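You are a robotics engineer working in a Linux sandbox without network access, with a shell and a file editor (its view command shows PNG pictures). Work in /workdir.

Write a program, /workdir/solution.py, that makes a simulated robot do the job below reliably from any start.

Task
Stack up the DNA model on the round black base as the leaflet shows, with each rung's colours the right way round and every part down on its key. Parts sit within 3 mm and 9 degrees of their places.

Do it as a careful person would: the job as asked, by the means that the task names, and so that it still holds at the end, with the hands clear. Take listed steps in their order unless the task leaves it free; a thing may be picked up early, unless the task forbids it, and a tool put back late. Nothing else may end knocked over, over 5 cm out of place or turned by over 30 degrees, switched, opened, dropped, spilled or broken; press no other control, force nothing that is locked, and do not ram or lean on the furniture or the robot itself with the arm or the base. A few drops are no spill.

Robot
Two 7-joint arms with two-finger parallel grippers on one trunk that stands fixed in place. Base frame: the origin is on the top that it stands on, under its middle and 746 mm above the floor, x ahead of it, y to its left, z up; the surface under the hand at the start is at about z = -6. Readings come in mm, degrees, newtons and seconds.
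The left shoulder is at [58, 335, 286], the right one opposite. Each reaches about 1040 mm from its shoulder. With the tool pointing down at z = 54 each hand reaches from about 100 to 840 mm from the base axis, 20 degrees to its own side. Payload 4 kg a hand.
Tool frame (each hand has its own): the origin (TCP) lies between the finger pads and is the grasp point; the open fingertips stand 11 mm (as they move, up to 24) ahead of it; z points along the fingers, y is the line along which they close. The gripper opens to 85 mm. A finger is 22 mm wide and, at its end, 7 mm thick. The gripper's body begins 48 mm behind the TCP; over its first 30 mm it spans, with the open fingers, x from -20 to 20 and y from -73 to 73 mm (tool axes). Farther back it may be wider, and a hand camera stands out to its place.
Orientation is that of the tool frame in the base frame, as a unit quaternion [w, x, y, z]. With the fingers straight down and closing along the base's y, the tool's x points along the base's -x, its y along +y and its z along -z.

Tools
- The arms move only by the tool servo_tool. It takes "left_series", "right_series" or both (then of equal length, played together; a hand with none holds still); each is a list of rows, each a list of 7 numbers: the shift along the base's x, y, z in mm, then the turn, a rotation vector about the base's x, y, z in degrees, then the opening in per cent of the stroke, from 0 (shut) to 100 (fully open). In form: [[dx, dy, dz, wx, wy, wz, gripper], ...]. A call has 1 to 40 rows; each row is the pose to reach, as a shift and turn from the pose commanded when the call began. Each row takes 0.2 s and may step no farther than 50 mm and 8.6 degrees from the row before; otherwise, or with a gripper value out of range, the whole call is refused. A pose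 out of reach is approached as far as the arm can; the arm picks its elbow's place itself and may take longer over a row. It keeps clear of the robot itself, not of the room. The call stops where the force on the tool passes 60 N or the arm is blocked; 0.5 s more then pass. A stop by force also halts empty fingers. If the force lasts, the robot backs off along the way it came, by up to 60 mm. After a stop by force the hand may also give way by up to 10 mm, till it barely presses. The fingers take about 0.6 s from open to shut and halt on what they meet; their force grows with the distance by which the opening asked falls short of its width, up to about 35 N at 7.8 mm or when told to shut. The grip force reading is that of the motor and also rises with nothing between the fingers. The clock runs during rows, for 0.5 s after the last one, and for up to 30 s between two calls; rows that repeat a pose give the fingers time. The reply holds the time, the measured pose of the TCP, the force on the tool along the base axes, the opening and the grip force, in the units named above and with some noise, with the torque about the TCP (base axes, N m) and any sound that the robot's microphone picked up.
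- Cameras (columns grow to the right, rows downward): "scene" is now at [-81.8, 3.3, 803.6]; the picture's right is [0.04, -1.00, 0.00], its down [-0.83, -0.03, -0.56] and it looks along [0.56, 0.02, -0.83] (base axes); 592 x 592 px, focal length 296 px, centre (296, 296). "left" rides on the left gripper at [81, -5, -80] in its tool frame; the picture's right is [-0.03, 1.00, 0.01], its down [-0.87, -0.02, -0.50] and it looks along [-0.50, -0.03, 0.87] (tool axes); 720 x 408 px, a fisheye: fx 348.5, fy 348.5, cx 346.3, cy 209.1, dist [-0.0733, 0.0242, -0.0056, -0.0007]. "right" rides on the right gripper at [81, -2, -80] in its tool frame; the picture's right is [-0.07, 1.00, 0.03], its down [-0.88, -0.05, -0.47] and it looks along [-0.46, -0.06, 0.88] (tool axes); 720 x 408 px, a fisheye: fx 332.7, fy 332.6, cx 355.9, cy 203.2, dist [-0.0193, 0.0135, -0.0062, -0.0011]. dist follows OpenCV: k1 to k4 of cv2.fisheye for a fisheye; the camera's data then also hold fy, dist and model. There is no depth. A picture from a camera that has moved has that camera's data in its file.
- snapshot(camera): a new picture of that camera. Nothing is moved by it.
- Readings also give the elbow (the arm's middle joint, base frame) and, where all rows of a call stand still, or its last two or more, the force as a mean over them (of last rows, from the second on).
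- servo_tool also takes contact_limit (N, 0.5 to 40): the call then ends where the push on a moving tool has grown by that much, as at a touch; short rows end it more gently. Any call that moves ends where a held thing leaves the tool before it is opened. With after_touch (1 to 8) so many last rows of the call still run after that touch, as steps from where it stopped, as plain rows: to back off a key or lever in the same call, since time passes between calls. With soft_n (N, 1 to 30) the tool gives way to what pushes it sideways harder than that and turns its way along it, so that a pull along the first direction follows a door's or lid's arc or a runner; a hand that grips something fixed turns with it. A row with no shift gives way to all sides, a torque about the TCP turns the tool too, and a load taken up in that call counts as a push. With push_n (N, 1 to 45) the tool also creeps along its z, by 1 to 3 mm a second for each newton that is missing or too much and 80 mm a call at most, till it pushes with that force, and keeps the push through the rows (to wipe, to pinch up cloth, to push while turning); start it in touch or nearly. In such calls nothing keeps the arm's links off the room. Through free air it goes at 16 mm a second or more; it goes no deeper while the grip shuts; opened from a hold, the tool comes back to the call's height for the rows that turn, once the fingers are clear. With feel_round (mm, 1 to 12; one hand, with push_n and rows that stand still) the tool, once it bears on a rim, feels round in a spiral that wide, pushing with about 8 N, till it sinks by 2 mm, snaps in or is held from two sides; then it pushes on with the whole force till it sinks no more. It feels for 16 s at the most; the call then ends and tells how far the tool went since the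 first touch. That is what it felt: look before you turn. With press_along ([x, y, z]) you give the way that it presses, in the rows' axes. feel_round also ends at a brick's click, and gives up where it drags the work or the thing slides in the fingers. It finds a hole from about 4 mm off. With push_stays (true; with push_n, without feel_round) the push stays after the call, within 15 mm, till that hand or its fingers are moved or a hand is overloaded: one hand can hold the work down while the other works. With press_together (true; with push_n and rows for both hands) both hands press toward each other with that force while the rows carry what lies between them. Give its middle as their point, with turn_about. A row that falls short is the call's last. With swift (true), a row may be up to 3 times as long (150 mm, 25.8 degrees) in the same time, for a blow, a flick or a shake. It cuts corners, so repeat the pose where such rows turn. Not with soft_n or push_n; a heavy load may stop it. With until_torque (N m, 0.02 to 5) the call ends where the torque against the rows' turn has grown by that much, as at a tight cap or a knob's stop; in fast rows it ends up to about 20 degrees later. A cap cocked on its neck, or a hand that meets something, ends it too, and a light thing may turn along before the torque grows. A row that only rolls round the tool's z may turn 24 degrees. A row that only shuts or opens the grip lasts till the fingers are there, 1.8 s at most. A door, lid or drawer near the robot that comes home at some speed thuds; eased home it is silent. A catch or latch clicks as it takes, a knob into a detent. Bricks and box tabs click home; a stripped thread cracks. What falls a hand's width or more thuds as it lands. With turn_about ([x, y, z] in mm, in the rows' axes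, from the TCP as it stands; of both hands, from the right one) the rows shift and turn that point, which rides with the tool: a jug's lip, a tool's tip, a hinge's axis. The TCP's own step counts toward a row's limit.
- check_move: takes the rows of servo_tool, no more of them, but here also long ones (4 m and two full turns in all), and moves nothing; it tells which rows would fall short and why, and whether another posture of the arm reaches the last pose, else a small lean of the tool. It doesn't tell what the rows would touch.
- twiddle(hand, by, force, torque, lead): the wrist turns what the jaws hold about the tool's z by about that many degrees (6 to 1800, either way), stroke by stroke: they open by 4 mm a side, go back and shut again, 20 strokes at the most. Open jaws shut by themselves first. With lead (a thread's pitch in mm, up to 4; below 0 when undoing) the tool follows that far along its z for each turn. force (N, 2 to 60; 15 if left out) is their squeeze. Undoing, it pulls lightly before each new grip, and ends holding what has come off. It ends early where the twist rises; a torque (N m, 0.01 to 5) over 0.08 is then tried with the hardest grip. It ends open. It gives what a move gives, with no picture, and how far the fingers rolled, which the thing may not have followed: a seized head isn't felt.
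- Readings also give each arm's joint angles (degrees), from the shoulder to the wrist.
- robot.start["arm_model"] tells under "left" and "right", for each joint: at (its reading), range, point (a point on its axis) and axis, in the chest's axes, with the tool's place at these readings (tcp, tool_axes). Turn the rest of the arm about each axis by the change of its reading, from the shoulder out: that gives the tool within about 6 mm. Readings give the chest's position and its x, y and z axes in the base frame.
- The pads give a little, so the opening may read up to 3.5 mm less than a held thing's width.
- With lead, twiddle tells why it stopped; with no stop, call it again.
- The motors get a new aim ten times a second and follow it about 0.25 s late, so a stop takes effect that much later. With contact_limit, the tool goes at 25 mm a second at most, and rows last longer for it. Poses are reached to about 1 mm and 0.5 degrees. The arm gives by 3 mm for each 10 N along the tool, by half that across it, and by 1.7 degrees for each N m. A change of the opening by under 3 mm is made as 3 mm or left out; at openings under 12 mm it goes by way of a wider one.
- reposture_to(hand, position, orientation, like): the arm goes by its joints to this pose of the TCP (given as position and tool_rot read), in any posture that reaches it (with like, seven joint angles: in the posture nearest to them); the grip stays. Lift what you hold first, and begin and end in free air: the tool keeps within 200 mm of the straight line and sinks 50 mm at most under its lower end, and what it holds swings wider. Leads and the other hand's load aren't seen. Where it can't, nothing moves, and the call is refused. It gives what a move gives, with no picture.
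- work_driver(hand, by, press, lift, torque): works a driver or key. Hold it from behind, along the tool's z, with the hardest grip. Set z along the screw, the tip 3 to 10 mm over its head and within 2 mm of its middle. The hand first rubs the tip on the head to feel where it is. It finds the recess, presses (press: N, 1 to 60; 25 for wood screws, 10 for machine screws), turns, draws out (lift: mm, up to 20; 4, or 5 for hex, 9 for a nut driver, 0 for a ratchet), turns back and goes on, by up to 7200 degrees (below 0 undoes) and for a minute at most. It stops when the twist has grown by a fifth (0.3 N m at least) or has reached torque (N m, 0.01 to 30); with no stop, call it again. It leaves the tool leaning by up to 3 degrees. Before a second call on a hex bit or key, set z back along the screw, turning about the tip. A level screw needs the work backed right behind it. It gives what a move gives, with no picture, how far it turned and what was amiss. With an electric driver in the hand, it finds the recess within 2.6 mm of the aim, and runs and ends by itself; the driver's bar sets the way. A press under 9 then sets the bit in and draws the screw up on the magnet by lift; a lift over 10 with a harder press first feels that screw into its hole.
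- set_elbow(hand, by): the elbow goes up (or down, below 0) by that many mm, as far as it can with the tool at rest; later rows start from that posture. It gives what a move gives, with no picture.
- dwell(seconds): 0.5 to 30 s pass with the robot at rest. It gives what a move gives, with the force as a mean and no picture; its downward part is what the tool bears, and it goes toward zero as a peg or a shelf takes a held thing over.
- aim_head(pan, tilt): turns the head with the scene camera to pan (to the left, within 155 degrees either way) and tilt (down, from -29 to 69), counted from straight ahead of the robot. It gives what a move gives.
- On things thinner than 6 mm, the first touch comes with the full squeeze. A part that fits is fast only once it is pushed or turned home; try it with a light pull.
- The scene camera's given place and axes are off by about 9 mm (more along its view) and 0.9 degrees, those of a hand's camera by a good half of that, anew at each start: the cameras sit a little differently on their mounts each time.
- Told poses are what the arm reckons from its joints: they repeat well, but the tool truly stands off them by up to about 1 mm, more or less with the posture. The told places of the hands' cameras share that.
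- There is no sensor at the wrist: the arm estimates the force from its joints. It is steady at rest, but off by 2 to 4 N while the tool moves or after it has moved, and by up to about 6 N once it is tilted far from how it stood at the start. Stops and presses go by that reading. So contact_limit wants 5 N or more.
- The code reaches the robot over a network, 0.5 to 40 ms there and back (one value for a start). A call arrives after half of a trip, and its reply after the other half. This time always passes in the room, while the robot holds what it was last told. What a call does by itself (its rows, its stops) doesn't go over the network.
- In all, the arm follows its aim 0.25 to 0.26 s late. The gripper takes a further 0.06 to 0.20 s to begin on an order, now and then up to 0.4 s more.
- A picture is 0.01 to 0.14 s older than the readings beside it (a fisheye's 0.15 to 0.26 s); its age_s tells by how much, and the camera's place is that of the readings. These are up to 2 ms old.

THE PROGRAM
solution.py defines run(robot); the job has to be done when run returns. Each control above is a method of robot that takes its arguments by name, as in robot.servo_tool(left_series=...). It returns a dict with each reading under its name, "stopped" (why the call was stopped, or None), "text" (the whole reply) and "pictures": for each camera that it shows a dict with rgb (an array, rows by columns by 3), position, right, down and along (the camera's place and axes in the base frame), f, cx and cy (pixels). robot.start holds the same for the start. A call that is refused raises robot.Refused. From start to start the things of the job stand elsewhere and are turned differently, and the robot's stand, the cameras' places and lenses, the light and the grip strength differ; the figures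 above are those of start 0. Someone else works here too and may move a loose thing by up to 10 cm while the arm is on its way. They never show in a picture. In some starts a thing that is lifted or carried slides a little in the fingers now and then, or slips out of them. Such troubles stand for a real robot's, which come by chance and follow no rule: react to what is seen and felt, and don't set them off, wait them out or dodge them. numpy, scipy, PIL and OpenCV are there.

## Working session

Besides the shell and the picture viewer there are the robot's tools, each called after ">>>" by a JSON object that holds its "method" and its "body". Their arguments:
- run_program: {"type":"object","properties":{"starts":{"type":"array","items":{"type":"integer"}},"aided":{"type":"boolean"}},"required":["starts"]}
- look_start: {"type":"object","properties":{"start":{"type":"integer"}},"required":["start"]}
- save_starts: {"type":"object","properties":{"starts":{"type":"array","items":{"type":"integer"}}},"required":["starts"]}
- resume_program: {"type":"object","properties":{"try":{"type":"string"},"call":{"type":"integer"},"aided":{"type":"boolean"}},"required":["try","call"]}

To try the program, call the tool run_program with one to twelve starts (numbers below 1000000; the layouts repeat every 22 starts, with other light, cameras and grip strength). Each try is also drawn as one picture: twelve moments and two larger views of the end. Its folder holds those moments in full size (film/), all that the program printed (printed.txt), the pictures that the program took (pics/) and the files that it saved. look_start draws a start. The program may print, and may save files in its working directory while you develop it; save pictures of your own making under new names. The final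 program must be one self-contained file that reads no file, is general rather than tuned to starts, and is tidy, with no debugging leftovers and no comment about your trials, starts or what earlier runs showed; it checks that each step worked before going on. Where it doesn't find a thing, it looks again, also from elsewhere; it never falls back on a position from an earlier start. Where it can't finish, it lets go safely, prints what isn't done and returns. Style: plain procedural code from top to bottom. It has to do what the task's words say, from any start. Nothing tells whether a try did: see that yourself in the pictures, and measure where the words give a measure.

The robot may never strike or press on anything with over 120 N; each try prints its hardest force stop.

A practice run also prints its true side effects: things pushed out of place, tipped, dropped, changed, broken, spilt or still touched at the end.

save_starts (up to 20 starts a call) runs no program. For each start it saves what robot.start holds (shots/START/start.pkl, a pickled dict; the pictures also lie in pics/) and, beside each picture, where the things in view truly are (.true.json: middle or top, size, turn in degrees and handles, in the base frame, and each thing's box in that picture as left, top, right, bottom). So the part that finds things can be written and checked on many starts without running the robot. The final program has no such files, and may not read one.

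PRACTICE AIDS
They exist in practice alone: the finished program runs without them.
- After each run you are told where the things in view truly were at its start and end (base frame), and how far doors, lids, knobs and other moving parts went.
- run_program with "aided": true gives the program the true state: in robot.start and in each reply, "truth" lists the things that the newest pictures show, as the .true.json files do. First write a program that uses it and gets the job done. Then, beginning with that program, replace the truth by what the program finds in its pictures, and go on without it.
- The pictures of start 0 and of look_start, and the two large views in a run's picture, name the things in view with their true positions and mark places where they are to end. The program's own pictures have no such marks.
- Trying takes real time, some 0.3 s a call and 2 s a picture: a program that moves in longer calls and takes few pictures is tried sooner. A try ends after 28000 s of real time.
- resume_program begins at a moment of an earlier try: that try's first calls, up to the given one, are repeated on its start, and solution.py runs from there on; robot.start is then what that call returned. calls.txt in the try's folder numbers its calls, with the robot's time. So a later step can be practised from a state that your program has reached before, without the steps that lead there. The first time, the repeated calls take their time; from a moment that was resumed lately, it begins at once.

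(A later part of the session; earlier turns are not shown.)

```bash
cd /workdir && cat src/e_survey.py src/f_plan.py
```

```text
# ---------------------------------------------------------------- getting to know the table

def new_job(robot):
    """What the program knows; the room is filled in as it is seen."""
    job = {"robot": robot, "reading": robot.start, "aim": {}, "opening": {}, "mount": {}, "parked": set(),
           "table": -6.0, "scale": 1.0, "middle": None, "alcove": None, "sheet": None, "base": {}, "boards": [],
           "order": [], "parts": [], "level": 0, "load": None, "failures": []}
    for hand in HANDS:
        job["aim"][hand], job["opening"][hand] = tool_pose(job, hand), STROKE
        job["mount"][hand] = inverse(job["aim"][hand]) @ camera_frame(robot.start["pictures"][hand])
    return job


def overview(job, picture):
    """Finds the base and the leaflet in a picture of the head's. Tells whether both were clear."""
    view = make_view(picture)
    base, scale, roundness = find_base(view, *TABLE_AREA, job["table"], np.arange(0.88, 1.15, 0.03))
    sheet, match = find_leaflet(view, job["table"], (520, 30), 300, np.arange(-135, -44, 4.0))
    sheet, share = fit("leaflet", [view], sheet, 1.0, (20, 20, 2, 1, 1, 5), (4, 3, 2))
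    job.update(middle=base[:2, 3], alcove=base[1, 3], scale=scale, sheet=sheet)
    return roundness > 0.55 and match > 0.6 and share > 0.6


def clear_the_view(job):
    """Parks both arms and looks the table over with the head."""
    overview(job, job["robot"].start["pictures"]["scene"])
    for hand in HANDS:
        high = shifted(job["aim"][hand], max(0, 370 - job["aim"][hand][2, 3]) * UP)
        follow(job, hand, [high, frame((420, 0.75 * SHOULDER[hand][1], 420), high[:3, :3])])
        unroll = np.sign(job["reading"][hand + "_joint angles"][6]) * (1 if hand == "left" else -1)
        follow(job, hand, [nudged(job["aim"][hand], (0, 0, 0, 0, 0, 80 * unroll))])
        park(job, hand)
    for pan, tilt in ((0, 62), (12, 55), (-12, 55), (0, 69)):
        job["reading"] = job["robot"].aim_head(pan=pan, tilt=tilt)
        if overview(job, job["robot"].snapshot(camera="scene")["pictures"]["scene"]):
            return True
    return False


def sight_base(job, view):
    """The base's pose as one view shows it, or None."""
    guess, _, _ = find_base(view, job["middle"] - 190, job["middle"] + 190, job["table"],
                            job["scale"] * np.arange(0.88, 1.13, 0.03))
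    pose, share = fit("base", [view], guess, job["scale"], (20, 20, 20, 3, 3, 10), (16, 12, 8, 5, 3, 2, 1.5))
    if share < 0.8: print("   base", pose[:3, 3].round(1), round(yaw_of(pose), 1), round(share, 2))  #DBG
    return pose if share > 0.6 else None


def solve_mount(job, hand, sightings):
    """The camera's mount, the base's pose and the scale that agree best with all sightings.

    The arm may stand a little off its told pose in each; the last value is the most that it does.
    """
    matches = [match_edges("base", view, pose, job["scale"], 2) for view, pose in sightings]
    weight = 2 * np.sqrt(np.concatenate([match[3] for match in matches]))

    def errors(x):
        mount, strays = nudged(job["mount"][hand], x), x[11:].reshape(-1, 6)
        views = [dict(view, pose=nudged(view["tool"], stray) @ mount) for (view, _), stray in zip(sightings, strays)]
        misses = edge_errors(views, matches, upright(x[6:9], x[9]), x[10] / job["scale"])
        return np.r_[misses * weight, x[:3] / 7, x[3:6] / 0.5, np.ravel(strays / np.repeat((0.4, 0.1), 3))]

    last = sightings[-1][1]
    guess = np.r_[np.zeros(6), last[:3, 3], yaw_of(last), job["scale"], np.zeros(6 * len(sightings))]
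    x = least_squares(errors, guess, x_scale="jac", max_nfev=10).x
    x = least_squares(errors, x, x_scale="jac", loss="soft_l1", max_nfev=20).x
    print("   mount", hand, x[:10].round(2), x[10].round(4), np.abs(x[11:]).max().round(2))  #DBG
    return nudged(job["mount"][hand], x), upright(x[6:9], x[9]), x[10], np.abs(x[11:]).max()


def calibrate(job, hand):
    """Finds how the camera sits on the hand by viewing the base from all round, and ties its
    heights to the fingertips by touching the key. Tells whether the measurements agreed."""
    sightings = []
    job["opening"][hand] = STROKE
    for roll, lean, distance in ((0, 0, 230), (-50, 18, 170), (-85, 0, 150), (-40, -18, 190), (0, 0, 145),
                                 (40, 22, 160), (90, 0, 150), (85, -18, 190)):
        target = np.r_[job["middle"], job["table"] + BASE_TOP]
        yaw = heading(target - SHOULDER[hand]) + roll * np.sign(SHOULDER[hand][1])
        travel(job, hand, viewpoint(job, hand, target, distance, yaw, lean))
        view = look(job, hand)
        pose = sight_base(job, view)
        if pose is not None:
            sightings.append((view, pose))
            job["middle"] = pose[:2, 3]
    yaws = np.array([yaw_of(pose) for _, pose in sightings])
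    sightings = [sighting for sighting, yaw in zip(sightings, yaws) if np.median(np.abs(wrap(yaws - yaw))) < 2.5]
    if len(sightings) < 6:
        return False
    mount, base, scale, worst = solve_mount(job, hand, sightings)
    if worst > 2:
        return False
    key = apply(base, (POST_TOP + KEY_HEIGHT) * scale * UP)
    outward = turn("z", heading(key - SHOULDER[hand]))[:, 0]
    lean = np.clip(np.degrees((NEAREST_WRIST - np.linalg.norm((key - SHOULDER[hand])[:2])) / WRIST_TO_TCP), 0, 20)
    axes = tool_axes(heading(outward), lean)
    brink = np.abs(outward @ base[:3, :2]) @ (KEY_LENGTH / 2 - 1.3, KEY_WIDTH / 2 - 1.3)
    touch = frame(key + min(lean, 1) * brink * outward - fingertip(0) * axes[:, 2], axes)
    job["opening"][hand] = 0.0
    travel(job, hand, shifted(touch, 8 * UP))
    touched = feel_toward(job, hand, shifted(touch, -8 * UP), 0.5, 5)
    error = tool_pose(job, hand)[2, 3] - touch[2, 3]
    follow(job, hand, [shifted(touch, 30 * UP)])
    print("   touch", touched, round(error, 2), round(lean, 1))  #DBG
    if not touched or abs(error) > 5:
        return False
    job["scale"] = (scale + job["scale"]) / 2 if job["base"] else scale
    job["mount"][hand], job["base"][hand] = shifted(mount, -error * UP), shifted(base, error * UP)
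    job["middle"], job["table"] = base[:2, 3], base[2, 3] + error
    return True


def read_leaflet(job):
    """Reads which colour leads in each step, from as many places as it takes to be sure."""
    votes = [dict.fromkeys(PARTNER, 0.0) for _ in SHEET_ARMS]
    for hand in sorted(HANDS, key=lambda hand: -abs(SHOULDER[hand][1] - job["sheet"][1, 3])):
        job["opening"][hand] = STROKE
        for x, y, distance in ((-100, 180, 250), (100, 180, 250), (0, 200, 230), (-150, 120, 200)):
            target = apply(job["sheet"], (x, y, 0))
            facing = viewpoint(job, hand, target, distance, yaw_of(job["sheet"]) - 90, 25)
            roll = split_turn(hand, facing)[2]
            camera = nudged(facing @ job["mount"][hand], (0, 0, 0, 0, 0, np.clip(roll, -130, 130) - roll))
            tool = raised(job, hand, camera @ inverse(job["mount"][hand]))
            if np.linalg.norm(wrist_offset(hand, tool)) > FARTHEST_WRIST - 20:
                continue
            travel(job, hand, tool)
            view = look(job, hand)
            sheet, _ = find_leaflet(view, job["table"] + 4, job["sheet"][:2, 3], 125,
                                    yaw_of(job["sheet"]) + np.arange(-20, 21, 4.0))
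            sheet, share = fit("leaflet", [view], sheet, 1.0, (20, 20, 10, 2, 2, 5), (12, 8, 5, 3, 2))
            print("   sheet", sheet[:3, 3].round(), round(share, 2), [(c, round(float(q), 2)) for c, q in (read_step(view, sheet, k) for k in range(8))])  #DBG
            if share < 0.5:
                continue
            job["sheet"] = sheet
            for step, vote in enumerate(votes):
                colour, clarity = read_step(view, sheet, step)
                if colour:
                    vote[colour] += clarity
            if all(2 * max(vote.values()) - sum(vote.values()) > 0.15 for vote in votes):
                return [max(vote, key=vote.get) for vote in votes]
    return None


def building_order(leads):
    """The kind of each part from the bottom up, with its turn against the base."""
    order = []
    for step, colour in enumerate(leads):
        order.append((colour, TWIST * step) if colour in RUNGS else (PARTNER[colour], TWIST * step + 180))
        order.append(("spacer", TWIST * (step + 1)))
    return order[:-1]


def find_boards(job, views):
    """The outlines of the wooden boards."""
    wood, total = 0.0, 1e-9
    for view in views:
        image, points, seen = plan_view(view, *TABLE_AREA, job["table"] + BOARD_HEIGHT, 1.5)
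        weight = seen * (300 / np.linalg.norm(points - view["pose"][:3, 3], axis=2)) ** 6
        wood, total = wood + weight * colour_masks(image)["wood"], total + weight
    mask = cv2.morphologyEx((wood > 0.4 * total).astype(np.uint8), cv2.MORPH_OPEN, np.ones((11, 11), np.uint8))
    mask = cv2.morphologyEx(mask, cv2.MORPH_CLOSE, np.ones((21, 21), np.uint8))
    return [cv2.boxPoints(cv2.minAreaRect(patch[:, :2].astype(np.float32))) for patch in blobs(mask, points, 15000, 1e5)]


def board_depth(job, point):
    """How far a point lies inside a board's outline; below zero it is over the bare table."""
    return max([cv2.pointPolygonTest(board, (float(point[0]), float(point[1])), True) for board in job["boards"]],
               default=-100.0)


def survey(job, least_rows=1):
    """Maps the loose parts with both hands' cameras, from further places while any is missing."""
    views, sightings = [], []
    for row, (x, yaw, lean) in enumerate(((270, 85, -15), (200, 0, 0), (410, 40, -10))):
        for hand in sorted(HANDS, key=lambda hand: hand in job["parked"]):
            side = np.sign(SHOULDER[hand][1])
            job["opening"][hand] = STROKE
            for offset in (70, 175, 280, 385):
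                target = np.array([x, job["alcove"] + side * offset, job["table"]])
                outward = heading(target - SHOULDER[hand])
                roll = np.clip(-side * yaw - outward, -75, 75)
                travel(job, hand, viewpoint(job, hand, target, 290, outward + roll, lean))
                views.append(look(job, hand))
                low, high = np.maximum(target[:2] - 300, TABLE_AREA[0]), np.minimum(target[:2] + 300, TABLE_AREA[1])
                sightings += [(part, views[-1]) for part in loose_parts(job, views[-1], low, high)]
        job["parts"] = merged(job, sightings)
        if len(job["boards"]) < 2:
            job["boards"] = find_boards(job, views)
        print("   survey", row, len(job["parts"]), parts_missing(job))  #DBG
        if row + 1 >= least_rows and not parts_missing(job):
            return


def merged(job, sightings):
    """One part for each group of sightings; a white disc on a rung is that rung's hub."""
    groups, parts = [], []
    for part, view in sorted(sightings, key=lambda sighting: (sighting[0]["kind"] == "spacer", -sighting[0]["share"])):
        group = next((group for group in groups if same_part(group[0][0], part, 16)), None)
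        if group is None:
            groups.append([(part, view)])
        else:
            group.append((part, view))
    for group in groups:
        kind, pose = group[0][0]["kind"], group[0][0]["pose"]
        views = sorted((view for _, view in group), key=lambda view: apart(view["pose"], pose))[:3]
        pose, _ = fit(kind, views, pose, job["scale"], (8, 8, 4, 5, 5, 10), (5, 3, 2, 1.5))
        if kind != "spacer" or all(apart(other["pose"], pose) > 18 for other in parts):
            parts.append({"kind": kind, "pose": levelled(pose, 8)})
    return parts


def loose_parts(job, view, low, high):
    """The parts in a view, without what the model and the leaflet's print only make look like one."""
    eye = view["pose"][:3, 3]
    half = HUB_RADIUS * job["scale"] + 2
    model = np.r_[job["middle"] - half, job["table"]], np.r_[job["middle"] + half, stack_height(job, job["level"])]
    to_sheet, face = inverse(job["sheet"]), ((-SHEET_WIDTH / 2, 0, -5), (SHEET_WIDTH / 2, SHEET_HEIGHT, 5))
    parts = []
    for part in spot_parts(view, low, high, job["table"] + 0.6 * BOARD_HEIGHT, job["scale"]):
        top = apply(part["pose"], HUB_HEIGHT * UP)
        if not crosses_box(eye, top, *model) and not crosses_box(apply(to_sheet, eye), apply(to_sheet, top), *face):
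            parts.append(part)
    return parts


def same_part(first, second, within):
    return first["kind"] == second["kind"] and apart(first["pose"], second["pose"]) < within


def parts_missing(job):
    needed = [kind for kind, _ in job["order"][job["level"]:]]
    found = [part["kind"] for part in job["parts"]]
    return any(found.count(kind) < needed.count(kind) for kind in set(needed))


# ---------------------------------------------------------------- planning

def grip_size(job, by_key):
    return (KEY_WIDTH if by_key else 2 * HUB_RADIUS) * job["scale"]


def place_of(job, hand, level):
    """Where the part of this level belongs, going by the base alone."""
    height = (POST_TOP + HUB_HEIGHT * level) * job["scale"]
    return job["base"][hand] @ upright(height * UP, job["order"][level][1])


def strain(job, hand, tool):
    """How awkward a pose is for the arm; infinite where it is out of reach or too near the room."""
    reach = np.linalg.norm(wrist_offset(hand, tool))
    if not NEAREST_WRIST <= reach <= FARTHEST_WRIST:
        return np.inf
    roll = abs(split_turn(hand, tool)[2])
    balls = hand_balls(job, tool)[2:]
    sideways = np.max(np.abs(balls[:, 1] - job["alcove"]) + balls[:, 3])
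    pillar = np.min(np.linalg.norm(balls[:, None, :2] - PILLARS[:, :2], axis=2) - PILLARS[:, 2] - balls[:, 3:])
    if roll > 150 or sideways > ALCOVE_HALF_WIDTH or pillar < 0:
        return np.inf
    excess = (roll - 90, 275 - reach, reach - 650, sideways - ALCOVE_HALF_WIDTH + 50, 30 - pillar)
    return float(np.maximum(excess, 0) @ (0.3, 0.4, 0.3, 0.3, 0.5))


def finger_gap(tool, opening, balls):
    """The least distance from the open fingers to the balls."""
    local = apply(inverse(tool), balls[:, :3])
    local[:, 1] = np.abs(local[:, 1]) - opening / 2
    local[:, 2] -= fingertip(opening)
    gaps = [np.linalg.norm(local - np.clip(local, low, high), axis=1) - balls[:, 3] for low, high in FINGER_BOXES]
    return float(np.min(gaps, initial=100))


def hand_gap(job, tool, balls):
    """The least distance from the hand's body and camera to the balls and the boards."""
    own = hand_balls(job, tool)[6:]
    gaps = np.linalg.norm(own[:, None, :3] - balls[:, :3], axis=2) - own[:, 3:] - balls[:, 3]
    return float(np.min(gaps, initial=np.min(own[:, 2] - own[:, 3]) - job["table"] - BOARD_HEIGHT))


def grasp_on(job, pose, spin, lean, by_key):
    """The tool's pose in the frame of a part, how much of the part's height the pads then cover,
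    and how far the fingertips stay from a board that stands higher than they do."""
    axes, size = tool_axes(spin, lean), grip_size(job, by_key)
    toward_corner = np.clip(lean / 5, -5, 5)
    least, top = (HUB_HEIGHT + 0.8, HUB_HEIGHT + KEY_HEIGHT) if by_key else (1.8, HUB_HEIGHT)
    height = least * job["scale"] + (11 - abs(toward_corner)) * np.sin(np.radians(abs(lean)))
    grasp = frame(height * UP - axes @ (toward_corner, 0, fingertip(size)), axes)
    half = size / 2 + FINGER_ROOM
    tips = apply(pose @ grasp, [(x, side * y, fingertip(size)) for x in (-11, 0, 11) for y in (half, half + 7)
                                for side in (-1, 1)])
    shortfalls = job["table"] + BOARD_HEIGHT - tips[:, 2]
    margin, lift = 100.0, 0.0
    for tip, shortfall in zip(tips, shortfalls):
        if shortfall > 1.5:
            depth = board_depth(job, tip)
            margin, lift = min(margin, max(-depth, 0)), max(lift, shortfall + 1 if depth > 0 else 0)
    return shifted(grasp, lift * UP), top * job["scale"] - height - lift, margin


def ways_to_take(job, part, level):
    """The grasps that reach a part with so many parts on the model, each with its cost."""
    pose, scale = part["pose"], job["scale"]
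    others = np.vstack([np.zeros((0, 4))] + [part_balls(other["kind"], other["pose"], scale)
                                             for other in job["parts"] if other is not part])
    if part["kind"] == "spacer":
        grips = [(spin, False, 0) for spin in range(0, 360, 15)] + [(0, True, 60), (180, True, 60)]
    else:
        grips = [(way + skew, False, abs(skew)) for way in (0, 180) for skew in (-16, -8, 0, 8, 16)]
        grips += [(TWIST, True, 60), (TWIST + 180, True, 60)]
    ways = []
    for leans in ((0, -6, 6, -12, 12), (-18, 18, -24, 24, -30, 30)):
        for lean, (spin, by_key, cost) in product(leans, grips):
            grasp, cover, margin = grasp_on(job, pose, spin, lean, by_key)
            tool = pose @ grasp
            gap = min(finger_gap(tool, grip_size(job, by_key) + 2 * FINGER_ROOM, others), hand_gap(job, tool, others))
            if cover < 3 or gap < 0.5 or rise_needed(job, hand_balls(job, tool)[2:], 4, level).max() > 0:
                continue
            cost += 2 * abs(lean) + 4 * max(7 - gap, 0) + 4 * max(7 - cover, 0) ** 2 + 5 * max(6 - margin, 0)
            for failed in job["failures"]:
                if apart(failed, tool) < 25:
                    cost += 20 + 150 * (abs(failed[:3, 1] @ tool[:3, 1]) > 0.94)
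            for hand in HANDS:
                total = cost + strain(job, hand, tool) + 6 * (hand in job["parked"])
                if total < np.inf:
                    ways.append({"part": part, "hand": hand, "grasp": grasp, "by_key": by_key, "cost": total,
                                 "firm": cover > 5.5 and abs(lean) <= 12 and not by_key and tilt_of(pose) < 1})
        if sum(way["cost"] < 50 for way in ways) > 8:
            break
    return ways


def direct_plans(job, ways, level):
    """Those of the grasps with which the part can go straight to its place at this level."""
    plans = []
    for way in ways:
        for spin in (0, 180) if way["part"]["kind"] == "spacer" else (0,):
            goal = place_of(job, way["hand"], level) @ upright((0, 0, 0), spin)
            cost = way["cost"] + strain(job, way["hand"], goal @ way["grasp"]) if way["firm"] else np.inf
            if cost < np.inf:
                plans.append(dict(way, goal=goal, cost=cost, direct=True))
    return plans


def free_places(job, part):
    """Poses in which the part would lie flat and clear of everything else."""
    others = np.vstack([np.full((1, 4), -1e4)] + [part_balls(other["kind"], other["pose"], job["scale"])
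                                                  for other in job["parts"] if other is not part])
    yaws = range(0, 360, 45)
    places = []
    for x, y, yaw in product(range(190, 480, 25), range(-350, 351, 25), yaws):
        place = upright((x, job["alcove"] + y, job["table"]), yaw)
        balls = part_balls(part["kind"], place, job["scale"])
        if np.linalg.norm(place[:2, 3] - job["middle"]) < 150 * job["scale"] or rise_needed(job, balls, 25).max() > 0:
            continue
        depths = np.array([board_depth(job, ball) for ball in balls])
        gaps = np.linalg.norm(balls[:, None, :2] - others[:, :2], axis=2) - others[:, 3] - balls[:, 3:]
        if (depths.min() > 18 or (depths.max() < -18 and depths[0] < -38)) and gaps.min() > 10 and gaps[0].min() > 25:
            places.append(shifted(place, BOARD_HEIGHT * (depths[0] > 0) * UP))
    return places


def detour_plans(job, ways):
    """Plans that lay the part down somewhere from where it can then go straight to its place."""
    if not ways:
        return []
    part = ways[0]["part"]
    level = job["level"] + [kind for kind, _ in job["order"][job["level"]:]].index(part["kind"])
    places, plans = free_places(job, part), []
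    for way in sorted(ways, key=lambda way: way["cost"])[:6]:
        costs = [strain(job, way["hand"], place @ way["grasp"]) + 0.05 * apart(place, part["pose"])
                 + handiness(job, place, level) for place in places]
        for index in np.argsort(costs):
            balls = hand_balls(job, places[index] @ way["grasp"])
            if costs[index] < np.inf and rise_needed(job, balls, 10).max() <= 0:
                plans.append(dict(way, goal=places[index], cost=100 + way["cost"] + costs[index], direct=False))
                break
    return plans


def handiness(job, place, level):
    """The least strain of taking a part upright from this place to that level."""
    least = np.inf
    for hand, spin in product(HANDS, (0, 180)):
        grasp = frame(25 * UP, tool_axes(spin))
        if rise_needed(job, hand_balls(job, place @ grasp), 8, len(job["order"])).max() <= 0:
            least = min(least, strain(job, hand, place @ grasp) + strain(job, hand, place_of(job, hand, level) @ grasp))
    return least


def first_workable(job, plans):
    """The cheapest plan that the arm can follow, or None."""
    refused = []
    for plan in sorted(plans, key=lambda plan: plan["cost"]):
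        hand, pick = plan["hand"], plan["part"]["pose"] @ plan["grasp"]
        if any(hand == other and np.abs(difference(pick, tool)).max() < 10 for other, tool in refused):
            continue
        if can_follow(job, hand, [pick, plan["goal"] @ plan["grasp"]]):
            return plan
        refused.append((hand, pick))
        if len(refused) > 12:
            break
    return None


def plan_transfer(job, parts, direct=True, like=None):
    """The best way to bring one of these parts to the model, by way of a clear place if need be."""
    ways = [ways_to_take(job, part, job["level"]) for part in parts]
    for way in sum(ways, []):
        way["cost"] += 0.3 * min(np.linalg.norm(way["part"]["pose"][:2, 3] - job["middle"]) - 170, 0)
        if like is not None:
            way["cost"] += 0.4 * min(np.linalg.norm(difference(way["part"]["pose"] @ way["grasp"], like)[3:]), 60)
    plan = first_workable(job, direct_plans(job, sum(ways, []), job["level"])) if direct else None
    if plan is not None and plan["cost"] < 150:
        return plan
    for some in sorted(ways, key=lambda some: min((way["cost"] for way in some), default=np.inf)):
        detour = first_workable(job, detour_plans(job, some))
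        if detour is not None:
            return detour if plan is None or detour["cost"] < plan["cost"] else plan
    return plan


def soon_blocked(job):
    """The loose parts that can be taken now, but not once the model has grown."""
    near = [part for part in job["parts"] if np.linalg.norm(part["pose"][:2, 3] - job["middle"]) < 170]
    needed = [kind for kind, _ in job["order"][job["level"] + 1:]]
    return [part for part in near if part["kind"] in needed
            and not ways_to_take(job, part, job["level"] + 2) and ways_to_take(job, part, job["level"])]
```

```bash
cd /workdir && cat src/g_task.py; cat sm.py; cat build.sh; cat dev/log.py; cat ed.py
```

```text
# ---------------------------------------------------------------- taking and placing parts

def stereo_pair(job, hand, tool, height):
    """Two views from either side of a tool pose, that far above it."""
    views = []
    side = tool[:3, 1] * (1, 1, 0) * 30 * np.sign(tool[:3, 1] @ (job["aim"][hand][:3, 3] - tool[:3, 3]) + 0.1)
    for way in (1, -1):
        travel(job, hand, raised(job, hand, shifted(tool, way * side + height * UP), job["load"]))
        views.append(look(job, hand))
    return views


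def forget(job, part):
    job["parts"] = [other for other in job["parts"] if other is not part]


def measure_loose(job, plan):
    """Measures the plan's part close up. Tells whether it still lies there."""
    part, scale = plan["part"], job["scale"]
    job["opening"][plan["hand"]] = grip_size(job, False) + 2 * FINGER_ROOM
    views = stereo_pair(job, plan["hand"], part["pose"] @ plan["grasp"], 55)
    middle = part["pose"][:3, 3]
    spotted = [other for view in views for other in spot_parts(view, middle - 90, middle + 90, middle[2], scale)]
    guesses = [part["pose"]] + [other["pose"] for other in spotted if same_part(other, part, 15)]
    pose, share = max((measure(part["kind"], views, guess, scale) for guess in guesses), key=lambda found: found[1])
    pose, _ = fit(part["kind"], views, with_key(part["kind"], views, pose, scale), scale, (3, 3, 3, 8, 8, 3), (3, 2, 1.5))
    print("  loose", part["kind"], plan["hand"], pose[:3, 3].round(1), round(yaw_of(pose), 1), "tilt", round(tilt_of(pose), 1), round(share, 2))  #DBG
    if tilt_of(pose) < (8 if part["kind"] == "spacer" else 3):
        pose, _ = fit(part["kind"], views, levelled(pose, 90), scale, (3, 3, 3, 0.02, 0.02, 10), (3, 2, 1.5))
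    part["pose"] = pose
    on_rung = any(other["kind"] != part["kind"] == "spacer" and apart(other["pose"], pose) < 12 for other in spotted)
    return share > 0.55 and not on_rung


def grip(job, plan):
    """Lowers the open fingers round the part, shuts them and lifts. Tells whether they took it."""
    hand, part, size = plan["hand"], plan["part"], grip_size(job, plan["by_key"])
    tool = part["pose"] @ plan["grasp"]
    above = shifted(tool, 20 * UP)
    job["opening"][hand] = size + 2 * FINGER_ROOM
    if not travel(job, hand, above):
        return False
    feel_toward(job, hand, tool, 2.5, 9)
    print("  grip", difference(tool_pose(job, hand), tool).round(1), job["reading"]["stopped"])  #DBG
    if np.linalg.norm(difference(tool_pose(job, hand), tool)[:3]) < 2:
        held = inverse(tool_pose(job, hand)) @ part["pose"]
        set_opening(job, hand, 0.0)
        if abs(grip_width(job, hand) - size) > 0.5: print("  WIDTH", grip_width(job, hand), round(size, 1))  #DBG
        if -3.5 < grip_width(job, hand) - size < 1.5:
            job["load"] = {"kind": part["kind"], "pose": shifted(held, (0, -held[1, 3], 0)), "size": size}
            forget(job, part)
            in_hand(job, hand, [look(job, hand)])  #DBG
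        else:
            set_opening(job, hand, size + 2 * FINGER_ROOM)
    follow(job, hand, [above], 8)
    return job["load"] is not None


def in_hand(job, hand, views):
    """Checks how the load sits in the fingers. Tells whether that is known well enough to place it."""
    load = job["load"]
    tool = inverse(load["pose"])
    views = [dict(view, tool=tool, pose=tool @ job["mount"][hand]) for view in views]
    pose, share = fit(load["kind"], views, np.eye(4), job["scale"], LYING_FLAT, (9, 6, 4, 2.5, 1.5))
    print("  hand", difference(pose, np.eye(4))[[0, 1, 5]].round(2), round(share, 2), grip_width(job, hand))  #DBG
    if share < 0.4 or np.linalg.norm(pose[:3, 3]) > 1.5:
        return False
    if load["kind"] != "spacer":
        load["pose"] = load["pose"] @ pose
    return True


def release(job, hand):
    """Opens the fingers just clear of the load and lifts them off it."""
    set_opening(job, hand, job["load"]["size"] + 2 * FINGER_ROOM)
    job["load"] = None
    follow(job, hand, [shifted(job["aim"][hand], 25 * UP)], 8)


def lay_down(job, hand, place):
    """Sets the load down at a clear place, by touch."""
    load = job["load"]
    tool = place @ inverse(load["pose"])
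    if still_holding(job, hand):
        travel(job, hand, shifted(tool, 14 * UP))
    if still_holding(job, hand):
        feel_toward(job, hand, shifted(tool, -10 * UP), 1.0, 6)
        print("  laid", difference(tool_pose(job, hand), tool).round(1), place[:3, 3].round())  #DBG
        job["parts"].append({"kind": load["kind"], "pose": levelled(tool_pose(job, hand) @ load["pose"], 90)})
    release(job, hand)


def move_base(job, hand, pose):
    """Notes a new pose of the base, as this hand sees it."""
    change = upright((*pose[:2, 3], job["base"][hand][2, 3]), yaw_of(pose)) @ inverse(job["base"][hand])
    job["base"] = {other: change @ base for other, base in job["base"].items()}
    job["middle"] = pose[:2, 3]


def sight_seat(job, hand, views):
    """Where the next part has to go to fit the top key, or None if the model is not as it was left."""
    scale, level = job["scale"], job["level"]
    top, share = fit("base", views, job["base"][hand], scale, (3, 3, 0.1, 0.02, 0.02, 2), (6, 4, 2.5, 1.5))
    print("  base", difference(top, job["base"][hand])[[0, 1, 2, 5]].round(2), round(share, 2))  #DBG
    if share > 0.3:
        move_base(job, hand, top)
    kind, place = (job["order"][level - 1][0], place_of(job, hand, level - 1)) if level else ("base", job["base"][hand])
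    top, share = fit(kind, views, place, scale, (3, 3, 0.3, 0.02, 0.02, 5), (9, 6, 4, 2.5, 1.5))
    top = with_key(kind, views, top, scale)
    print("  top", kind, difference(top, place)[[0, 1, 2, 5]].round(2), round(share, 2))  #DBG
    return levelled(top, 90) @ inverse(place) @ place_of(job, hand, level) if share > 0.45 else None


def lower_onto_key(job, hand, seat):
    """Lowers the load onto the key by touch. Where it stops on the key's bevel, a slight twist to
    and fro lets it in; failing that it tries round about. Tells whether it went all the way down."""
    grasp = inverse(job["load"]["pose"])
    ahead, aside = turn("z", yaw_of(seat @ grasp))[:, :2].T
    key = KEY_HEIGHT * job["scale"]
    for x, y, twist in SEARCH:
        spot = shifted(seat, x * ahead + y * aside)
        hover = shifted(spot @ grasp, (key + 2.5) * UP)
        follow(job, hand, [hover], 8)
        for last in (False, True):
            feel_toward(job, hand, shifted(spot @ grasp, -5 * UP), 0.7, 7)
            height = (tool_pose(job, hand) @ job["load"]["pose"])[2, 3] - seat[2, 3]
            miss = difference(tool_pose(job, hand), spot @ grasp)  #DBG
            print("  lower", (x, y, twist), last, bool(job["reading"]["stopped"]), round(height, 1), "off", round(miss[:3] @ ahead, 1), round(miss[:3] @ aside, 1))  #DBG
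            if not still_holding(job, hand):
                return False
            if height < 1.7:
                return height > -3
            if last or height > key + 1.5:
                break
            pressed = shifted(spot, (height - 2) * UP)
            follow(job, hand, [pressed @ upright((0, 0, 0), twist * share) @ grasp for share in WIGGLE], 8)
        follow(job, hand, [hover], 4)
    return False


def put_on_model(job, hand, goal):
    """Brings the load to its place on the model. Tells whether it is seen to sit there."""
    views = stereo_pair(job, hand, goal @ inverse(job["load"]["pose"]), 30)
    if not still_holding(job, hand) or not in_hand(job, hand, views):
        print("  SLIPPED", grip_width(job, hand))  #DBG
        return False
    seat = sight_seat(job, hand, views)
    if seat is None:
        return False
    either_way = upright((0, 0, 0), 180 * (abs(wrap(yaw_of(seat) - yaw_of(goal))) > 90))
    seat, place = seat @ either_way, place_of(job, hand, job["level"]) @ either_way
    grasp = inverse(job["load"]["pose"])
    follow(job, hand, [shifted(seat @ grasp, 20 * UP)], 15)
    if not lower_onto_key(job, hand, seat):
        print("  NOT IN")  #DBG
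        look(job, hand)  #DBG
        return False
    # The keys have some play, which is taken up toward the true place so that it does not add up.
    slack = np.clip(difference(place, seat), -np.array(PLAY), PLAY)
    slack[2] = (tool_pose(job, hand) @ job["load"]["pose"])[2, 3] - seat[2, 3] + 0.4
    follow(job, hand, [nudged(seat, slack) @ grasp], 8)
    release(job, hand)
    return sits_right(job, hand, stereo_pair(job, hand, seat @ grasp, 55), seat)


def sits_right(job, hand, views, seat):
    """Whether the views show the newest part down on its seat."""
    kind = job["order"][job["level"]][0]
    pose, share = measure(kind, views, seat, job["scale"], (3, 3, 5, 3, 3, 10))
    pose = with_key(kind, views, pose, job["scale"])
    miss = difference(pose, seat)
    print("  sits", miss.round(2), round(share, 2))  #DBG
    return share > 0.5 and np.linalg.norm(miss[:3]) < 2.5 and np.linalg.norm(miss[3:]) < 7


def transfer(job, parts, direct=True):
    """Takes one of these parts to the model or to a clear place. Tells whether that went as planned."""
    plan = plan_transfer(job, parts, direct)
    for _ in range(3):
        if plan is None:
            print("  NOPLAN")  #DBG
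            return False
        part, hand, seen_for = plan["part"], plan["hand"], plan["part"]["pose"] @ plan["grasp"]
        if not measure_loose(job, plan):
            job["failures"].append(seen_for)
            forget(job, part)
            return False
        plan = plan_transfer(job, [part], direct, seen_for)
        if plan and plan["hand"] == hand and np.abs(difference(part["pose"] @ plan["grasp"], seen_for)).max() < 32:
            break
    if plan is None:
        return False
    hand = plan["hand"]
    print("  plan", hand, plan["direct"], plan["by_key"], round(plan["cost"]), "lean", round(180 - tilt_of(plan["grasp"])), "roll", round(split_turn(hand, part["pose"] @ plan["grasp"])[2]), round(split_turn(hand, plan["goal"] @ plan["grasp"])[2]))  #DBG
    if not grip(job, plan):
        job["failures"].append(part["pose"] @ plan["grasp"])
        return False
    if not plan["direct"]:
        lay_down(job, hand, plan["goal"])
        return True
    if put_on_model(job, hand, plan["goal"]):
        job["level"] += 1
        return True
    put_back(job, hand, part)
    return False


def put_back(job, hand, part):
    """Lays down whatever the hand still holds, as near as may be to where it was taken."""
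    if job["load"] is None:
        return
    grasp = inverse(job["load"]["pose"])
    places = [place for place in free_places(job, part) if rise_needed(job, hand_balls(job, place @ grasp), 10).max() <= 0]
    lay_down(job, hand, min(places, key=lambda place: strain(job, hand, place @ grasp) + 0.1 * apart(place, part["pose"]),
                            default=part["pose"]))


def build(job):
    setbacks = 0
    while job["level"] < len(job["order"]):
        kind = job["order"][job["level"]][0]
        print("LEVEL", job["level"], kind, job["reading"]["time_s"])  #DBG
        if parts_missing(job):
            survey(job)
        for part in soon_blocked(job):
            if part["kind"] != kind:
                transfer(job, [part], False)
        if not transfer(job, [part for part in job["parts"] if part["kind"] == kind]):
            setbacks += 1
            if setbacks > 3:
                return "the part failed"
    return None


def run(robot):
    job = new_job(robot)
    JOB.append(job)  #DBG
    clear_the_view(job)
    for hand in HANDS:
        calibrate(job, hand)
    job["order"] = building_order(read_leaflet(job))
    problem = build(job)
    for hand in HANDS:
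        park(job, hand)
    print("END", problem, job["level"])
# one line per level
import sys,re
for d in sys.argv[1:]:
    print('==',d); line=''
    for l in open(d+'/out.txt'):
        w=l.split()
        if len(w)<2: continue
        n=lambda: ','.join('%.1f'%float(x) for x in re.search(r'\[(.*?)\]',l).group(1).split())
        if w[1]=='LEVEL': print(line); line='%s L%s%s'%(w[0],w[2],w[3][0])
        elif w[1]=='plan': line+=' %s%s%s c%s/%s'%(w[2][0],'' if w[3]=='True' else 'D','K' if w[4]=='True' else '',w[5],w[7])
        elif w[1]=='loose': line+=' (t%s %s)'%(w[-2],w[-1])
        elif w[1]=='hand': line+=' h[%s %s]'%(n().rsplit(',',1)[0],w[-2])
        elif w[1]=='base' and line: line+=' b[%s %s]'%(n(),w[-1])
        elif w[1]=='top': line+=' T[%s %s]'%(n(),w[-1])
        elif w[1]=='lower': line+=' v'+w[7]
        elif w[1]=='sits': line+=' s%s'%w[-1]
        elif w[1]=='grip' and w[-1]=='None' or w[1] in('mount','sheet','elbow','reposture','touch'): pass
        else: line+=' {'+' '.join(w)[:110]+'}'
    print(line)
#!/bin/bash
# build.sh [dev file ...] | build.sh final
cd /workdir
if [ "$1" = final ]; then cat src/[a-z]_*.py | grep -v '#DBG$' > solution.py; else cat src/[a-z]_*.py "$@" dev/log.py > solution.py; fi
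python3 -c "import ast;ast.parse(open('solution.py').read())" && wc -l solution.py


np.set_printoptions(suppress=True, linewidth=200)
JOB, CALLS, OUT = [], [0], []
inner_run, real_print = run, print
def print(*a): OUT.append('@%d ' % CALLS[0] + ' '.join(map(str, a)))
def run(robot):
    import pickle, sys, copy, traceback
    log = []
    class Proxy:
        def __getattr__(self, name):
            thing = getattr(robot, name)
            if name in ('start', 'Refused'): return thing
            def call(**kw):
                r = thing(**kw); CALLS[0] += 1
                if name == 'snapshot':
                    job = JOB[0]; h = kw['camera']; p = {k: v for k, v in r['pictures'][h].items() if k != 'rgb'}
                    f = sys._getframe(1); tag = []
                    while f and len(tag) < 5: tag.append(f.f_code.co_name); f = f.f_back
                    log.append((CALLS[0], tag, h, p, copy.deepcopy({k: v for k, v in job.items() if k != 'robot' and k != 'reading'}), {k: v for k, v in job['reading'].items() if k not in ('text', 'pictures', 'truth')}, r.get('truth')))
                elif name != 'check_move':
                    odd = [l for l in r['text'].split('\n') if not l.startswith(('time_s', 'left_', 'right_', 'chest', 'head', 'left joints', 'right joints'))]
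                    odd = [l[:200] for l in odd if 'as much as was asked' not in l and not ('contact_limit' in kw and 'contact' in l) and 'mean' not in l]
                    if odd: print('  ', name, odd)
                return r
            return call
    try: inner_run(Proxy())
    except Exception: print(traceback.format_exc())
    finally:
        pickle.dump(log, open('log.pkl', 'wb'))
        open('out.txt', 'w').write('\n'.join(OUT) + '\n')
        real_print(OUT[-1][-150:])
import re
def sub(path, old, new):
    s=open(path).read(); assert s.count(old)==1,(path,old,s.count(old)); open(path,'w').write(s.replace(old,new))
def func(path, name, new):
    s=open(path).read(); m=re.search(r'^def %s\(.*?(?=^def |^# ----|\Z)'%name,s,re.S|re.M); assert m,name
    end = '\n\n\n' if m.end()<len(s) else '\n'
    open(path,'w').write(s[:m.start()]+(new.strip('\n')+end if new else '')+s[m.end():])
A,B,C,D,E,F,G=['src/'+n+'.py' for n in 'a_head b_geom c_vision d_motion e_survey f_plan g_task'.split()]
```

```bash
cd /workdir && sed -i "s/w\[1\] in('mount','sheet','elbow','reposture','touch')/w[1] in('mount','sheet','elbow','reposture','touch','check')/" sm.py && for s in 8 14 2 3; do echo == $s; grep -v " check " runs/011_start$s/out.txt | grep -E "LEVEL|NOPLAN|SLIP|WIDTH|laid|NOT IN|survey|!|servo_tool|END|Trace|False [0-9TF]" | grep -v " lower " | cut -c1-170 | awk '/LEVEL/{printf "%s:%s ", $1,$3; next}{print "\n   " $0}' | grep -v '^$' | grep -v "plan .* True False"; done
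```

```text
== 8
@58:0 
   @81    survey 0 15 False
@106:1 @131:2 
@157:3 
@183:4 
@209:5 
@234:6 
@260:7 
@286:8 
@315:9 
   @346   plan left False False 133 lean 18 roll -64 -58
   @353   laid [-0.2 -0.3 -0.4  0.2 -0.  -0.1] [240. -95.   1.]
@355:9 @382:10 
@408:11 
   @433   NOPLAN
@433:11 
   @458   NOPLAN
@458:11 
   @483   NOPLAN
@483:11 
   @508   NOPLAN
   @511 END the part failed 11
== 14
@59:0 
   @79    survey 0 16 False
@108:1 @138:2 @164:3 
@190:4 
@216:5 
   @238   SLIPPED 24.8
   @241   laid [ 0.2  0.6  0.3 -0.2 -0.  -0. ] [240. 415.   2.]
@243:5 
@276:6 
@302:7 
   @306    servo_tool ['right hand out of reach, approached as far as the arm can: row 2 (row 2: the arm would meet the other arm; short by 20.0 mm and 0.0 degrees)']
   @306    ! right [ 34.3 -20.1  -0.4  -0.   -0.2  -0.1] None [70.3, 65.4, -27.8, 42.3, 25.9, 76.5, -29.3]
   @307    servo_tool ['right hand out of reach, approached as far as the arm can: row 1 (row 1: the arm would meet the other arm; short by 20.0 mm and 0.0 degrees)']
   @307    ! right [ 34.7 -20.   -0.1  -0.   -0.2  -0.1] None [70.2, 65.4, -27.8, 42.3, 25.9, 76.5, -29.2]
   @308    servo_tool ['right hand out of reach, approached as far as the arm can: row 1 (row 1: the arm would meet the other arm; short by 20.0 mm and 0.0 degrees)']
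   @308    ! right [ 34.7 -20.   -0.1  -0.   -0.2  -0.1] None [70.2, 65.4, -27.8, 42.3, 25.9, 76.5, -29.2]
@330:8 
@356:9 
   @360    servo_tool ['right hand out of reach, approached as far as the arm can: row 2 (row 2: the arm would meet the other arm; short by 19.0 mm and 0.0 degrees)']
   @360    ! right [ 27.4 -27.5  -0.1  -0.4  -0.   -0.1] None [76.5, 58.9, -7.5, 52.9, 7.0, 68.8, -38.2]
   @361    servo_tool ['right hand out of reach, approached as far as the arm can: row 1 (row 1: the arm would meet the other arm; short by 19.0 mm and 0.0 degrees)']
   @361    ! right [ 27.6 -27.5   0.3  -0.3  -0.1  -0.1] None [76.5, 58.9, -7.5, 53.0, 7.0, 68.7, -38.2]
   @362    servo_tool ['right hand out of reach, approached as far as the arm can: row 1 (row 1: the arm would meet the other arm; short by 19.0 mm and 0.0 degrees)']
   @362    ! right [ 27.6 -27.5   0.3  -0.2  -0.1  -0.1] None [76.5, 58.9, -7.5, 53.0, 7.0, 68.7, -38.2]
@363:9 
   @372    servo_tool ['right hand out of reach, approached as far as the arm can: row 2 (row 2: the arm would meet the other arm; short by 12.0 mm and 3.0 degrees)']
   @372    ! right [-21.4 -79.1  -4.1  -7.6   4.9 -21.1] None [60.5, 80.6, -86.6, 46.0, 82.7, 91.4, -52.6]
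   @374    servo_tool ['right hand out of reach, approached as far as the arm can: row 1 (row 1: the arm would meet the other arm; short by 21.0 mm and 6.0 degrees)']
   @374    ! right [-21.4 -79.1  -3.9  -7.6   4.9 -21.1] None [60.4, 80.6, -86.6, 46.0, 82.7, 91.3, -52.7]
   @376    servo_tool ['right hand out of reach, approached as far as the arm can: row 1 (row 1: the arm would meet the other arm; short by 21.0 mm and 6.0 degrees)']
   @376    ! right [-21.4 -79.1  -3.9  -7.5   4.8 -21.1] None [60.4, 80.6, -86.6, 46.0, 82.7, 91.3, -52.7]
@402:10 
   @415    servo_tool ['stopped in row 8 (right hand): the held thing left the tool; the commanded pose is now the measured one']
   @415    ! right [  2.3 -60.3  -5.2   0.1  -0.2  31.2] stopped in row 8 (right hand): the held thing left the tool; the commanded pose is now the measured one [23.1, 25.5,
   @418   SLIPPED 0.0
@420:10 
   @439    survey 0 5 False
   @445   plan left False False 108 lean 0 roll 6 89
   @452   laid [ 0.3 -0.5 -0.5  0.   0.1 -0.1] [415. 340.  -6.]
@454:10 
@481:11 
   @495 END the part failed 11
== 2
@59:0 
   @79    survey 0 15 False
@109:1 
@136:2 
@163:3 
@188:4 
@214:5 
@239:6 
@264:7 
@293:8 
@318:9 
   @350    servo_tool ['right hand out of reach, approached as far as the arm can: row 1 (row 1: the arm would meet the other arm; short by 10.0 mm and 0.0 degrees)']
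   @350    ! right [38.9 -5.3  0.5  0.1 -0.  -0. ] None [74.0, 67.0, -14.6, 36.3, 14.0, 65.6, -1.4]
   @351    servo_tool ['right hand out of reach, approached as far as the arm can: row 1 (row 1: the arm would meet the other arm; short by 20.0 mm and 0.0 degrees)']
   @351    ! right [39.1 -5.4  0.3  0.1 -0.  -0. ] None [74.0, 67.0, -14.6, 36.3, 14.0, 65.6, -1.4]
   @352    servo_tool ['right hand out of reach, approached as far as the arm can: row 1 (row 1: the arm would meet the other arm; short by 20.0 mm and 0.0 degrees)']
   @352    ! right [39.1 -5.4  0.4  0.1 -0.  -0. ] None [74.0, 67.0, -14.6, 36.3, 14.0, 65.6, -1.4]
@374:10 
@401:11 
   @405    servo_tool ['right hand out of reach, approached as far as the arm can: row 1 (row 1: the arm would meet the other arm; short by 4.0 mm and 0.0 degrees)']
   @405    ! right [ 38.2 -21.8   0.3  -0.1   0.1  -0.3] None [74.6, 61.1, -10.4, 48.2, 9.6, 71.5, -23.1]
   @406    servo_tool ['right hand out of reach, approached as far as the arm can: row 1 (row 1: the arm would meet the other arm; short by 22.0 mm and 0.0 degrees)']
   @406    ! right [ 37.8 -21.9  -0.1  -0.1   0.1  -0.1] None [74.6, 61.1, -10.5, 48.3, 9.6, 71.4, -23.1]
   @407    servo_tool ['right hand out of reach, approached as far as the arm can: row 1 (row 1: the arm would meet the other arm; short by 22.0 mm and 0.0 degrees)']
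   @407    ! right [ 37.9 -21.9  -0.   -0.1   0.1  -0.1] None [74.6, 61.1, -10.5, 48.3, 9.6, 71.4, -23.1]
   @415    servo_tool ['right hand out of reach, approached as far as the arm can: row 1 (row 1: the arm would meet the other arm; short by 8.0 mm and 0.0 degrees)']
   @415    ! right [ -43.4  243.3 -136.1   -0.2    0.   -15.2] None [68.0, 67.1, -34.9, 47.8, 33.3, 72.5, -36.7]
   @416    servo_tool ['right hand out of reach, approached as far as the arm can: row 1 (row 1: the arm would meet the other arm; short by 8.0 mm and 0.0 degrees)']
   @416    ! right [ -43.3  243.4 -135.9   -0.     0.   -15.2] None [68.0, 67.1, -34.9, 47.8, 33.4, 72.4, -36.7]
   @417    servo_tool ['right hand out of reach, approached as far as the arm can: row 1 (row 1: the arm would meet the other arm; short by 8.0 mm and 0.0 degrees)']
   @417    ! right [ -43.3  243.4 -135.9   -0.     0.   -15.2] None [68.0, 67.1, -34.9, 47.8, 33.3, 72.4, -36.7]
   @419    servo_tool ['right hand out of reach, approached as far as the arm can: row 1 (row 1: the arm would meet the other arm; short by 8.0 mm and 0.0 degrees)']
   @419    ! right [ -91.5  237.3 -133.9    0.     0.   -13.8] None [68.0, 67.1, -34.9, 47.8, 33.3, 72.4, -36.7]
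   @420    servo_tool ['right hand out of reach, approached as far as the arm can: row 1 (row 1: the arm would meet the other arm; short by 8.0 mm and 0.0 degrees)']
   @420    ! right [ -91.5  237.3 -133.9    0.     0.   -13.8] None [68.0, 67.1, -34.9, 47.8, 33.4, 72.4, -36.7]
   @421    servo_tool ['right hand out of reach, approached as far as the arm can: row 1 (row 1: the arm would meet the other arm; short by 8.0 mm and 0.0 degrees)']
   @421    ! right [ -91.5  237.3 -133.9    0.     0.   -13.8] None [68.0, 67.1, -34.9, 47.8, 33.4, 72.4, -36.7]
   @423    servo_tool ['right hand out of reach, approached as far as the arm can: row 1 (row 1: the arm would meet the other arm; short by 8.0 mm and 0.0 degrees)']
   @423    ! right [-9.1 50.1 12.3 -0.   0.  27.8] None [68.0, 67.1, -34.9, 47.8, 33.3, 72.4, -36.7]
   @424    servo_tool ['right hand out of reach, approached as far as the arm can: row 1 (row 1: the arm would meet the other arm; short by 8.0 mm and 0.0 degrees)']
   @424    ! right [-9.1 50.1 12.3 -0.   0.  27.8] None [68.0, 67.1, -34.9, 47.8, 33.4, 72.4, -36.7]
   @425    servo_tool ['right hand out of reach, approached as far as the arm can: row 1 (row 1: the arm would meet the other arm; short by 8.0 mm and 0.0 degrees)']
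   @425    ! right [-9.1 50.1 12.3 -0.   0.  27.8] None [68.0, 67.1, -34.9, 47.8, 33.4, 72.4, -36.7]
   @426   laid [-0.4  8.6 -1.1 -0.1 -0.2  4. ] [190. 276.   1.]
   @427    ! right [  0.   -0.    0.2  -0.   -0.2 -24.3] None [66.0, 62.9, -28.8, 61.9, 29.3, 61.5, -61.4]
@428:11 
   @430    servo_tool ['right hand out of reach, approached as far as the arm can: row 3 (row 3: the arm would meet the other arm; short by 9.0 mm and 0.0 degrees)']
   @430    ! right [ 2.7 -4.9 -7.5 -0.3  0.3 -0.1] None [68.4, 61.7, -29.5, 54.1, 27.2, 70.3, -59.4]
   @431    servo_tool ['right hand out of reach, approached as far as the arm can: row 1 (row 1: the arm would meet the other arm; short by 9.0 mm and 0.0 degrees)']
   @431    ! right [ 3.2 -5.1 -7.4 -0.3  0.3 -0.1] None [68.3, 61.7, -29.5, 54.2, 27.2, 70.2, -59.4]
   @432    servo_tool ['right hand out of reach, approached as far as the arm can: row 1 (row 1: the arm would meet the other arm; short by 10.0 mm and 0.0 degrees)']
   @432    ! right [ 3.2 -5.1 -7.4 -0.3  0.3 -0.1] None [68.3, 61.7, -29.5, 54.2, 27.2, 70.2, -59.4]
@455:12 
   @474   laid [ 0.5  0.3 -0.9  0.1  0.1  0.1] [ 290. -174.    1.]
@476:12 
   @494   laid [ 0.2  0.2 -0.7  0.   0.2  0.3] [ 290. -174.    1.]
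@496:12 
@521:13 
   @527   NOPLAN
   @529 END the part failed 13
== 3
@57:0 
   @77    survey 0 15 False
@108:1 @134:2 
   @181   NOT IN
   @184   laid [ 0.   0.3  2.1 -0.1  0.1  0.1] [390. 179.  -3.]
@186:2 @211:3 
@241:4 
@268:5 
@315:6 
@340:7 
@366:8 
@393:9 
@420:10 
   @427   plan left False False 103 lean 0 roll -21 68
   @435   laid [ 0.3 -0.4  1.7 -0.  -0.1 -0. ] [415. 479.  -3.]
@437:10 
@466:11 
@496:12 
@524:13 
   @542   NOPLAN
@542:13 
   @560   NOPLAN
@560:13 
   @578   NOPLAN
   @580 END the part failed 13
```

```bash
cd /workdir && cat > seg.sh <<'EOF'
#!/bin/bash
# seg.sh rundir from to
awk -v a=$2 -v b=$3 '{n=substr($1,2)+0} n>=a && n<=b' $1/out.txt | grep -v -E " check | servo_tool | elbow " | cut -c1-${W:-130}
EOF
chmod +x seg.sh; ./seg.sh runs/011_start2 455 521; echo; ./seg.sh runs/011_start3 134 211; echo; ./seg.sh runs/011_start3 268 315
```

```text
@455   sits [ 0.26  1.06 -1.44 -0.5  -0.34  0.85] 0.76
@455 LEVEL 12 green 585.5
@460   loose green right [ 264.2 -177.6    0.3] -6.5 tilt 0.9 0.8
@461   plan right True False 4 lean 0 roll -44 23
@463   grip [-0.3  0.   0.1  0.1  0.3 -0.1] None
@465   hand [-0.13 -0.17 -0.6 ] 0.68 24.8
@471   hand [ 0.04 -0.06  0.22] 0.68 24.8
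@471   base [-0.21 -0.66  0.   -0.13] 0.34
@471   top spacer [ 0.38  1.46 -0.21  2.37] 0.43
@474   laid [ 0.5  0.3 -0.9  0.1  0.1  0.1] [ 290. -174.    1.]
@476 LEVEL 12 green 615.9
@481   loose green right [ 290.3 -173.4    0.5] 90.4 tilt 0.3 0.82
@482   plan right True False 0 lean 0 roll 56 23
@484   grip [ 0.1 -0.1 -0.   0.3  0.  -0. ] None
@486   hand [-0.18 -0.29 -0.11] 0.67 24.8
@491   hand [-0.11 -0.02 -0.01] 0.68 24.8
@491   base [ 0.44  0.13 -0.    0.19] 0.34
@491   top spacer [ 0.26  1.27 -0.21  1.83] 0.44
@494   laid [ 0.2  0.2 -0.7  0.   0.2  0.3] [ 290. -174.    1.]
@496 LEVEL 12 green 643.1
@501   loose green right [ 289.9 -173.1    0.5] 90.5 tilt 0.3 0.82
@502   plan right True False 0 lean 0 roll 56 24
@504   grip [ 0.2  0.9  0.1  0.3  0.2 -0.2] None
@506   hand [ 0.44 -0.26 -0.16] 0.66 24.8
@511   hand [-0.03 -0.01 -0.03] 0.68 24.8
@511   base [ 0.06  0.09  0.   -0.24] 0.38
@511   top spacer [ 0.11  1.34 -0.24  1.62] 0.53
@514   lower (0, 0, 4) False True -0.6 off 0.2 -0.2
@521   sits [ 0.37 -0.84 -0.99  0.63 -1.16 -1.49] 0.79
@521 LEVEL 13 spacer 672.3

@134   sits [-0.08  0.75  0.19 -0.23  0.35 -0.14] 0.84
@134 LEVEL 2 blue 204.7
@140   loose blue right [276.8 267.6   6.9] 167.7 tilt 1.1 0.8
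@141   plan right True False -8 lean 0 roll 98 30
@143   grip [ 0.2  0.2 -0.5 -0.1  0.1 -0. ] None
@145   hand [ 1.14 -0.13  0.27] 0.61 24.8
@150   hand [-0.12  0.09 -0.14] 0.59 24.8
@150   base [ 0.36  0.1  -0.09  0.06] 0.57
@150   top spacer [-0.03  0.54 -0.08 -0.3 ] 0.77
@153   lower (0, 0, 4) False True 2.2 off 0.6 -0.1
@156   lower (0, 0, 4) True True 2.2 off 0.7 0.0
@159   lower (-1.2, 0, 5) False True 7.1 off 0.3 -0.5
@162   lower (-1.2, 0, 5) True True 2.2 off -0.0 -0.3
@165   lower (1.2, 0, 5) False True 2.4 off -0.9 -0.1
@168   lower (1.2, 0, 5) True True 1.9 off 0.4 0.3
@171   lower (0, 1.2, 7) False True 2.3 off -0.1 -0.3
@174   lower (0, 1.2, 7) True True 2.2 off 0.1 -0.5
@177   lower (0, -1.2, 7) False True 2.2 off -0.4 0.6
@180   lower (0, -1.2, 7) True True 2.1 off 0.1 0.5
@181   NOT IN
@184   laid [ 0.   0.3  2.1 -0.1  0.1  0.1] [390. 179.  -3.]
@186 LEVEL 2 blue 293.2
@191   loose blue right [389.3 178.   -2.8] 45.0 tilt 1.9 0.86
@192   plan right True False -4 lean 0 roll -12 30
@194   grip [-0.2  0.5  0.1  0.  -0.1 -0. ] None
@196   hand [-0.09  0.3   0.27] 0.7 24.8
@201   hand [ 0.05 -0.32 -0.73] 0.67 24.8
@201   base [ 0.17 -0.3  -0.06 -0.04] 0.58
@201   top spacer [ 0.31 -0.02  0.   -0.55] 0.88
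@204   lower (0, 0, 4) False True -0.6 off 0.2 0.1
@211   sits [-0.49  0.6   0.62  0.75  0.13  0.87] 0.9
@211 LEVEL 3 spacer 322.0

@268   sits [-0.16 -0.49 -0.16  0.15  0.12  0.41] 0.85
@268 LEVEL 5 spacer 393.9
@295   loose spacer left [384.9 274.1  -2.1] -19.7 tilt 1.6 0.82
@296   plan left True False 2 lean 0 roll 6 54
@298   grip [-0.3 -0.2  0.1 -0.1  0.2  0.1] None
@300   hand [-0.84  0.2   0.01] 0.72 24.8
@305   hand [-0.95  0.18  0.01] 0.72 24.8
@305   base [ 0.17  0.72  0.02 -0.5 ] 0.44
@305   top blue [-0.25 -0.47  0.45  0.97] 0.68
@308   lower (0, 0, 4) False True -1.0 off 0.3 -0.1
@315   sits [-0.15  0.69 -1.16 -0.26  1.21 -1.23] 0.79
@315 LEVEL 6 green 437.9
```

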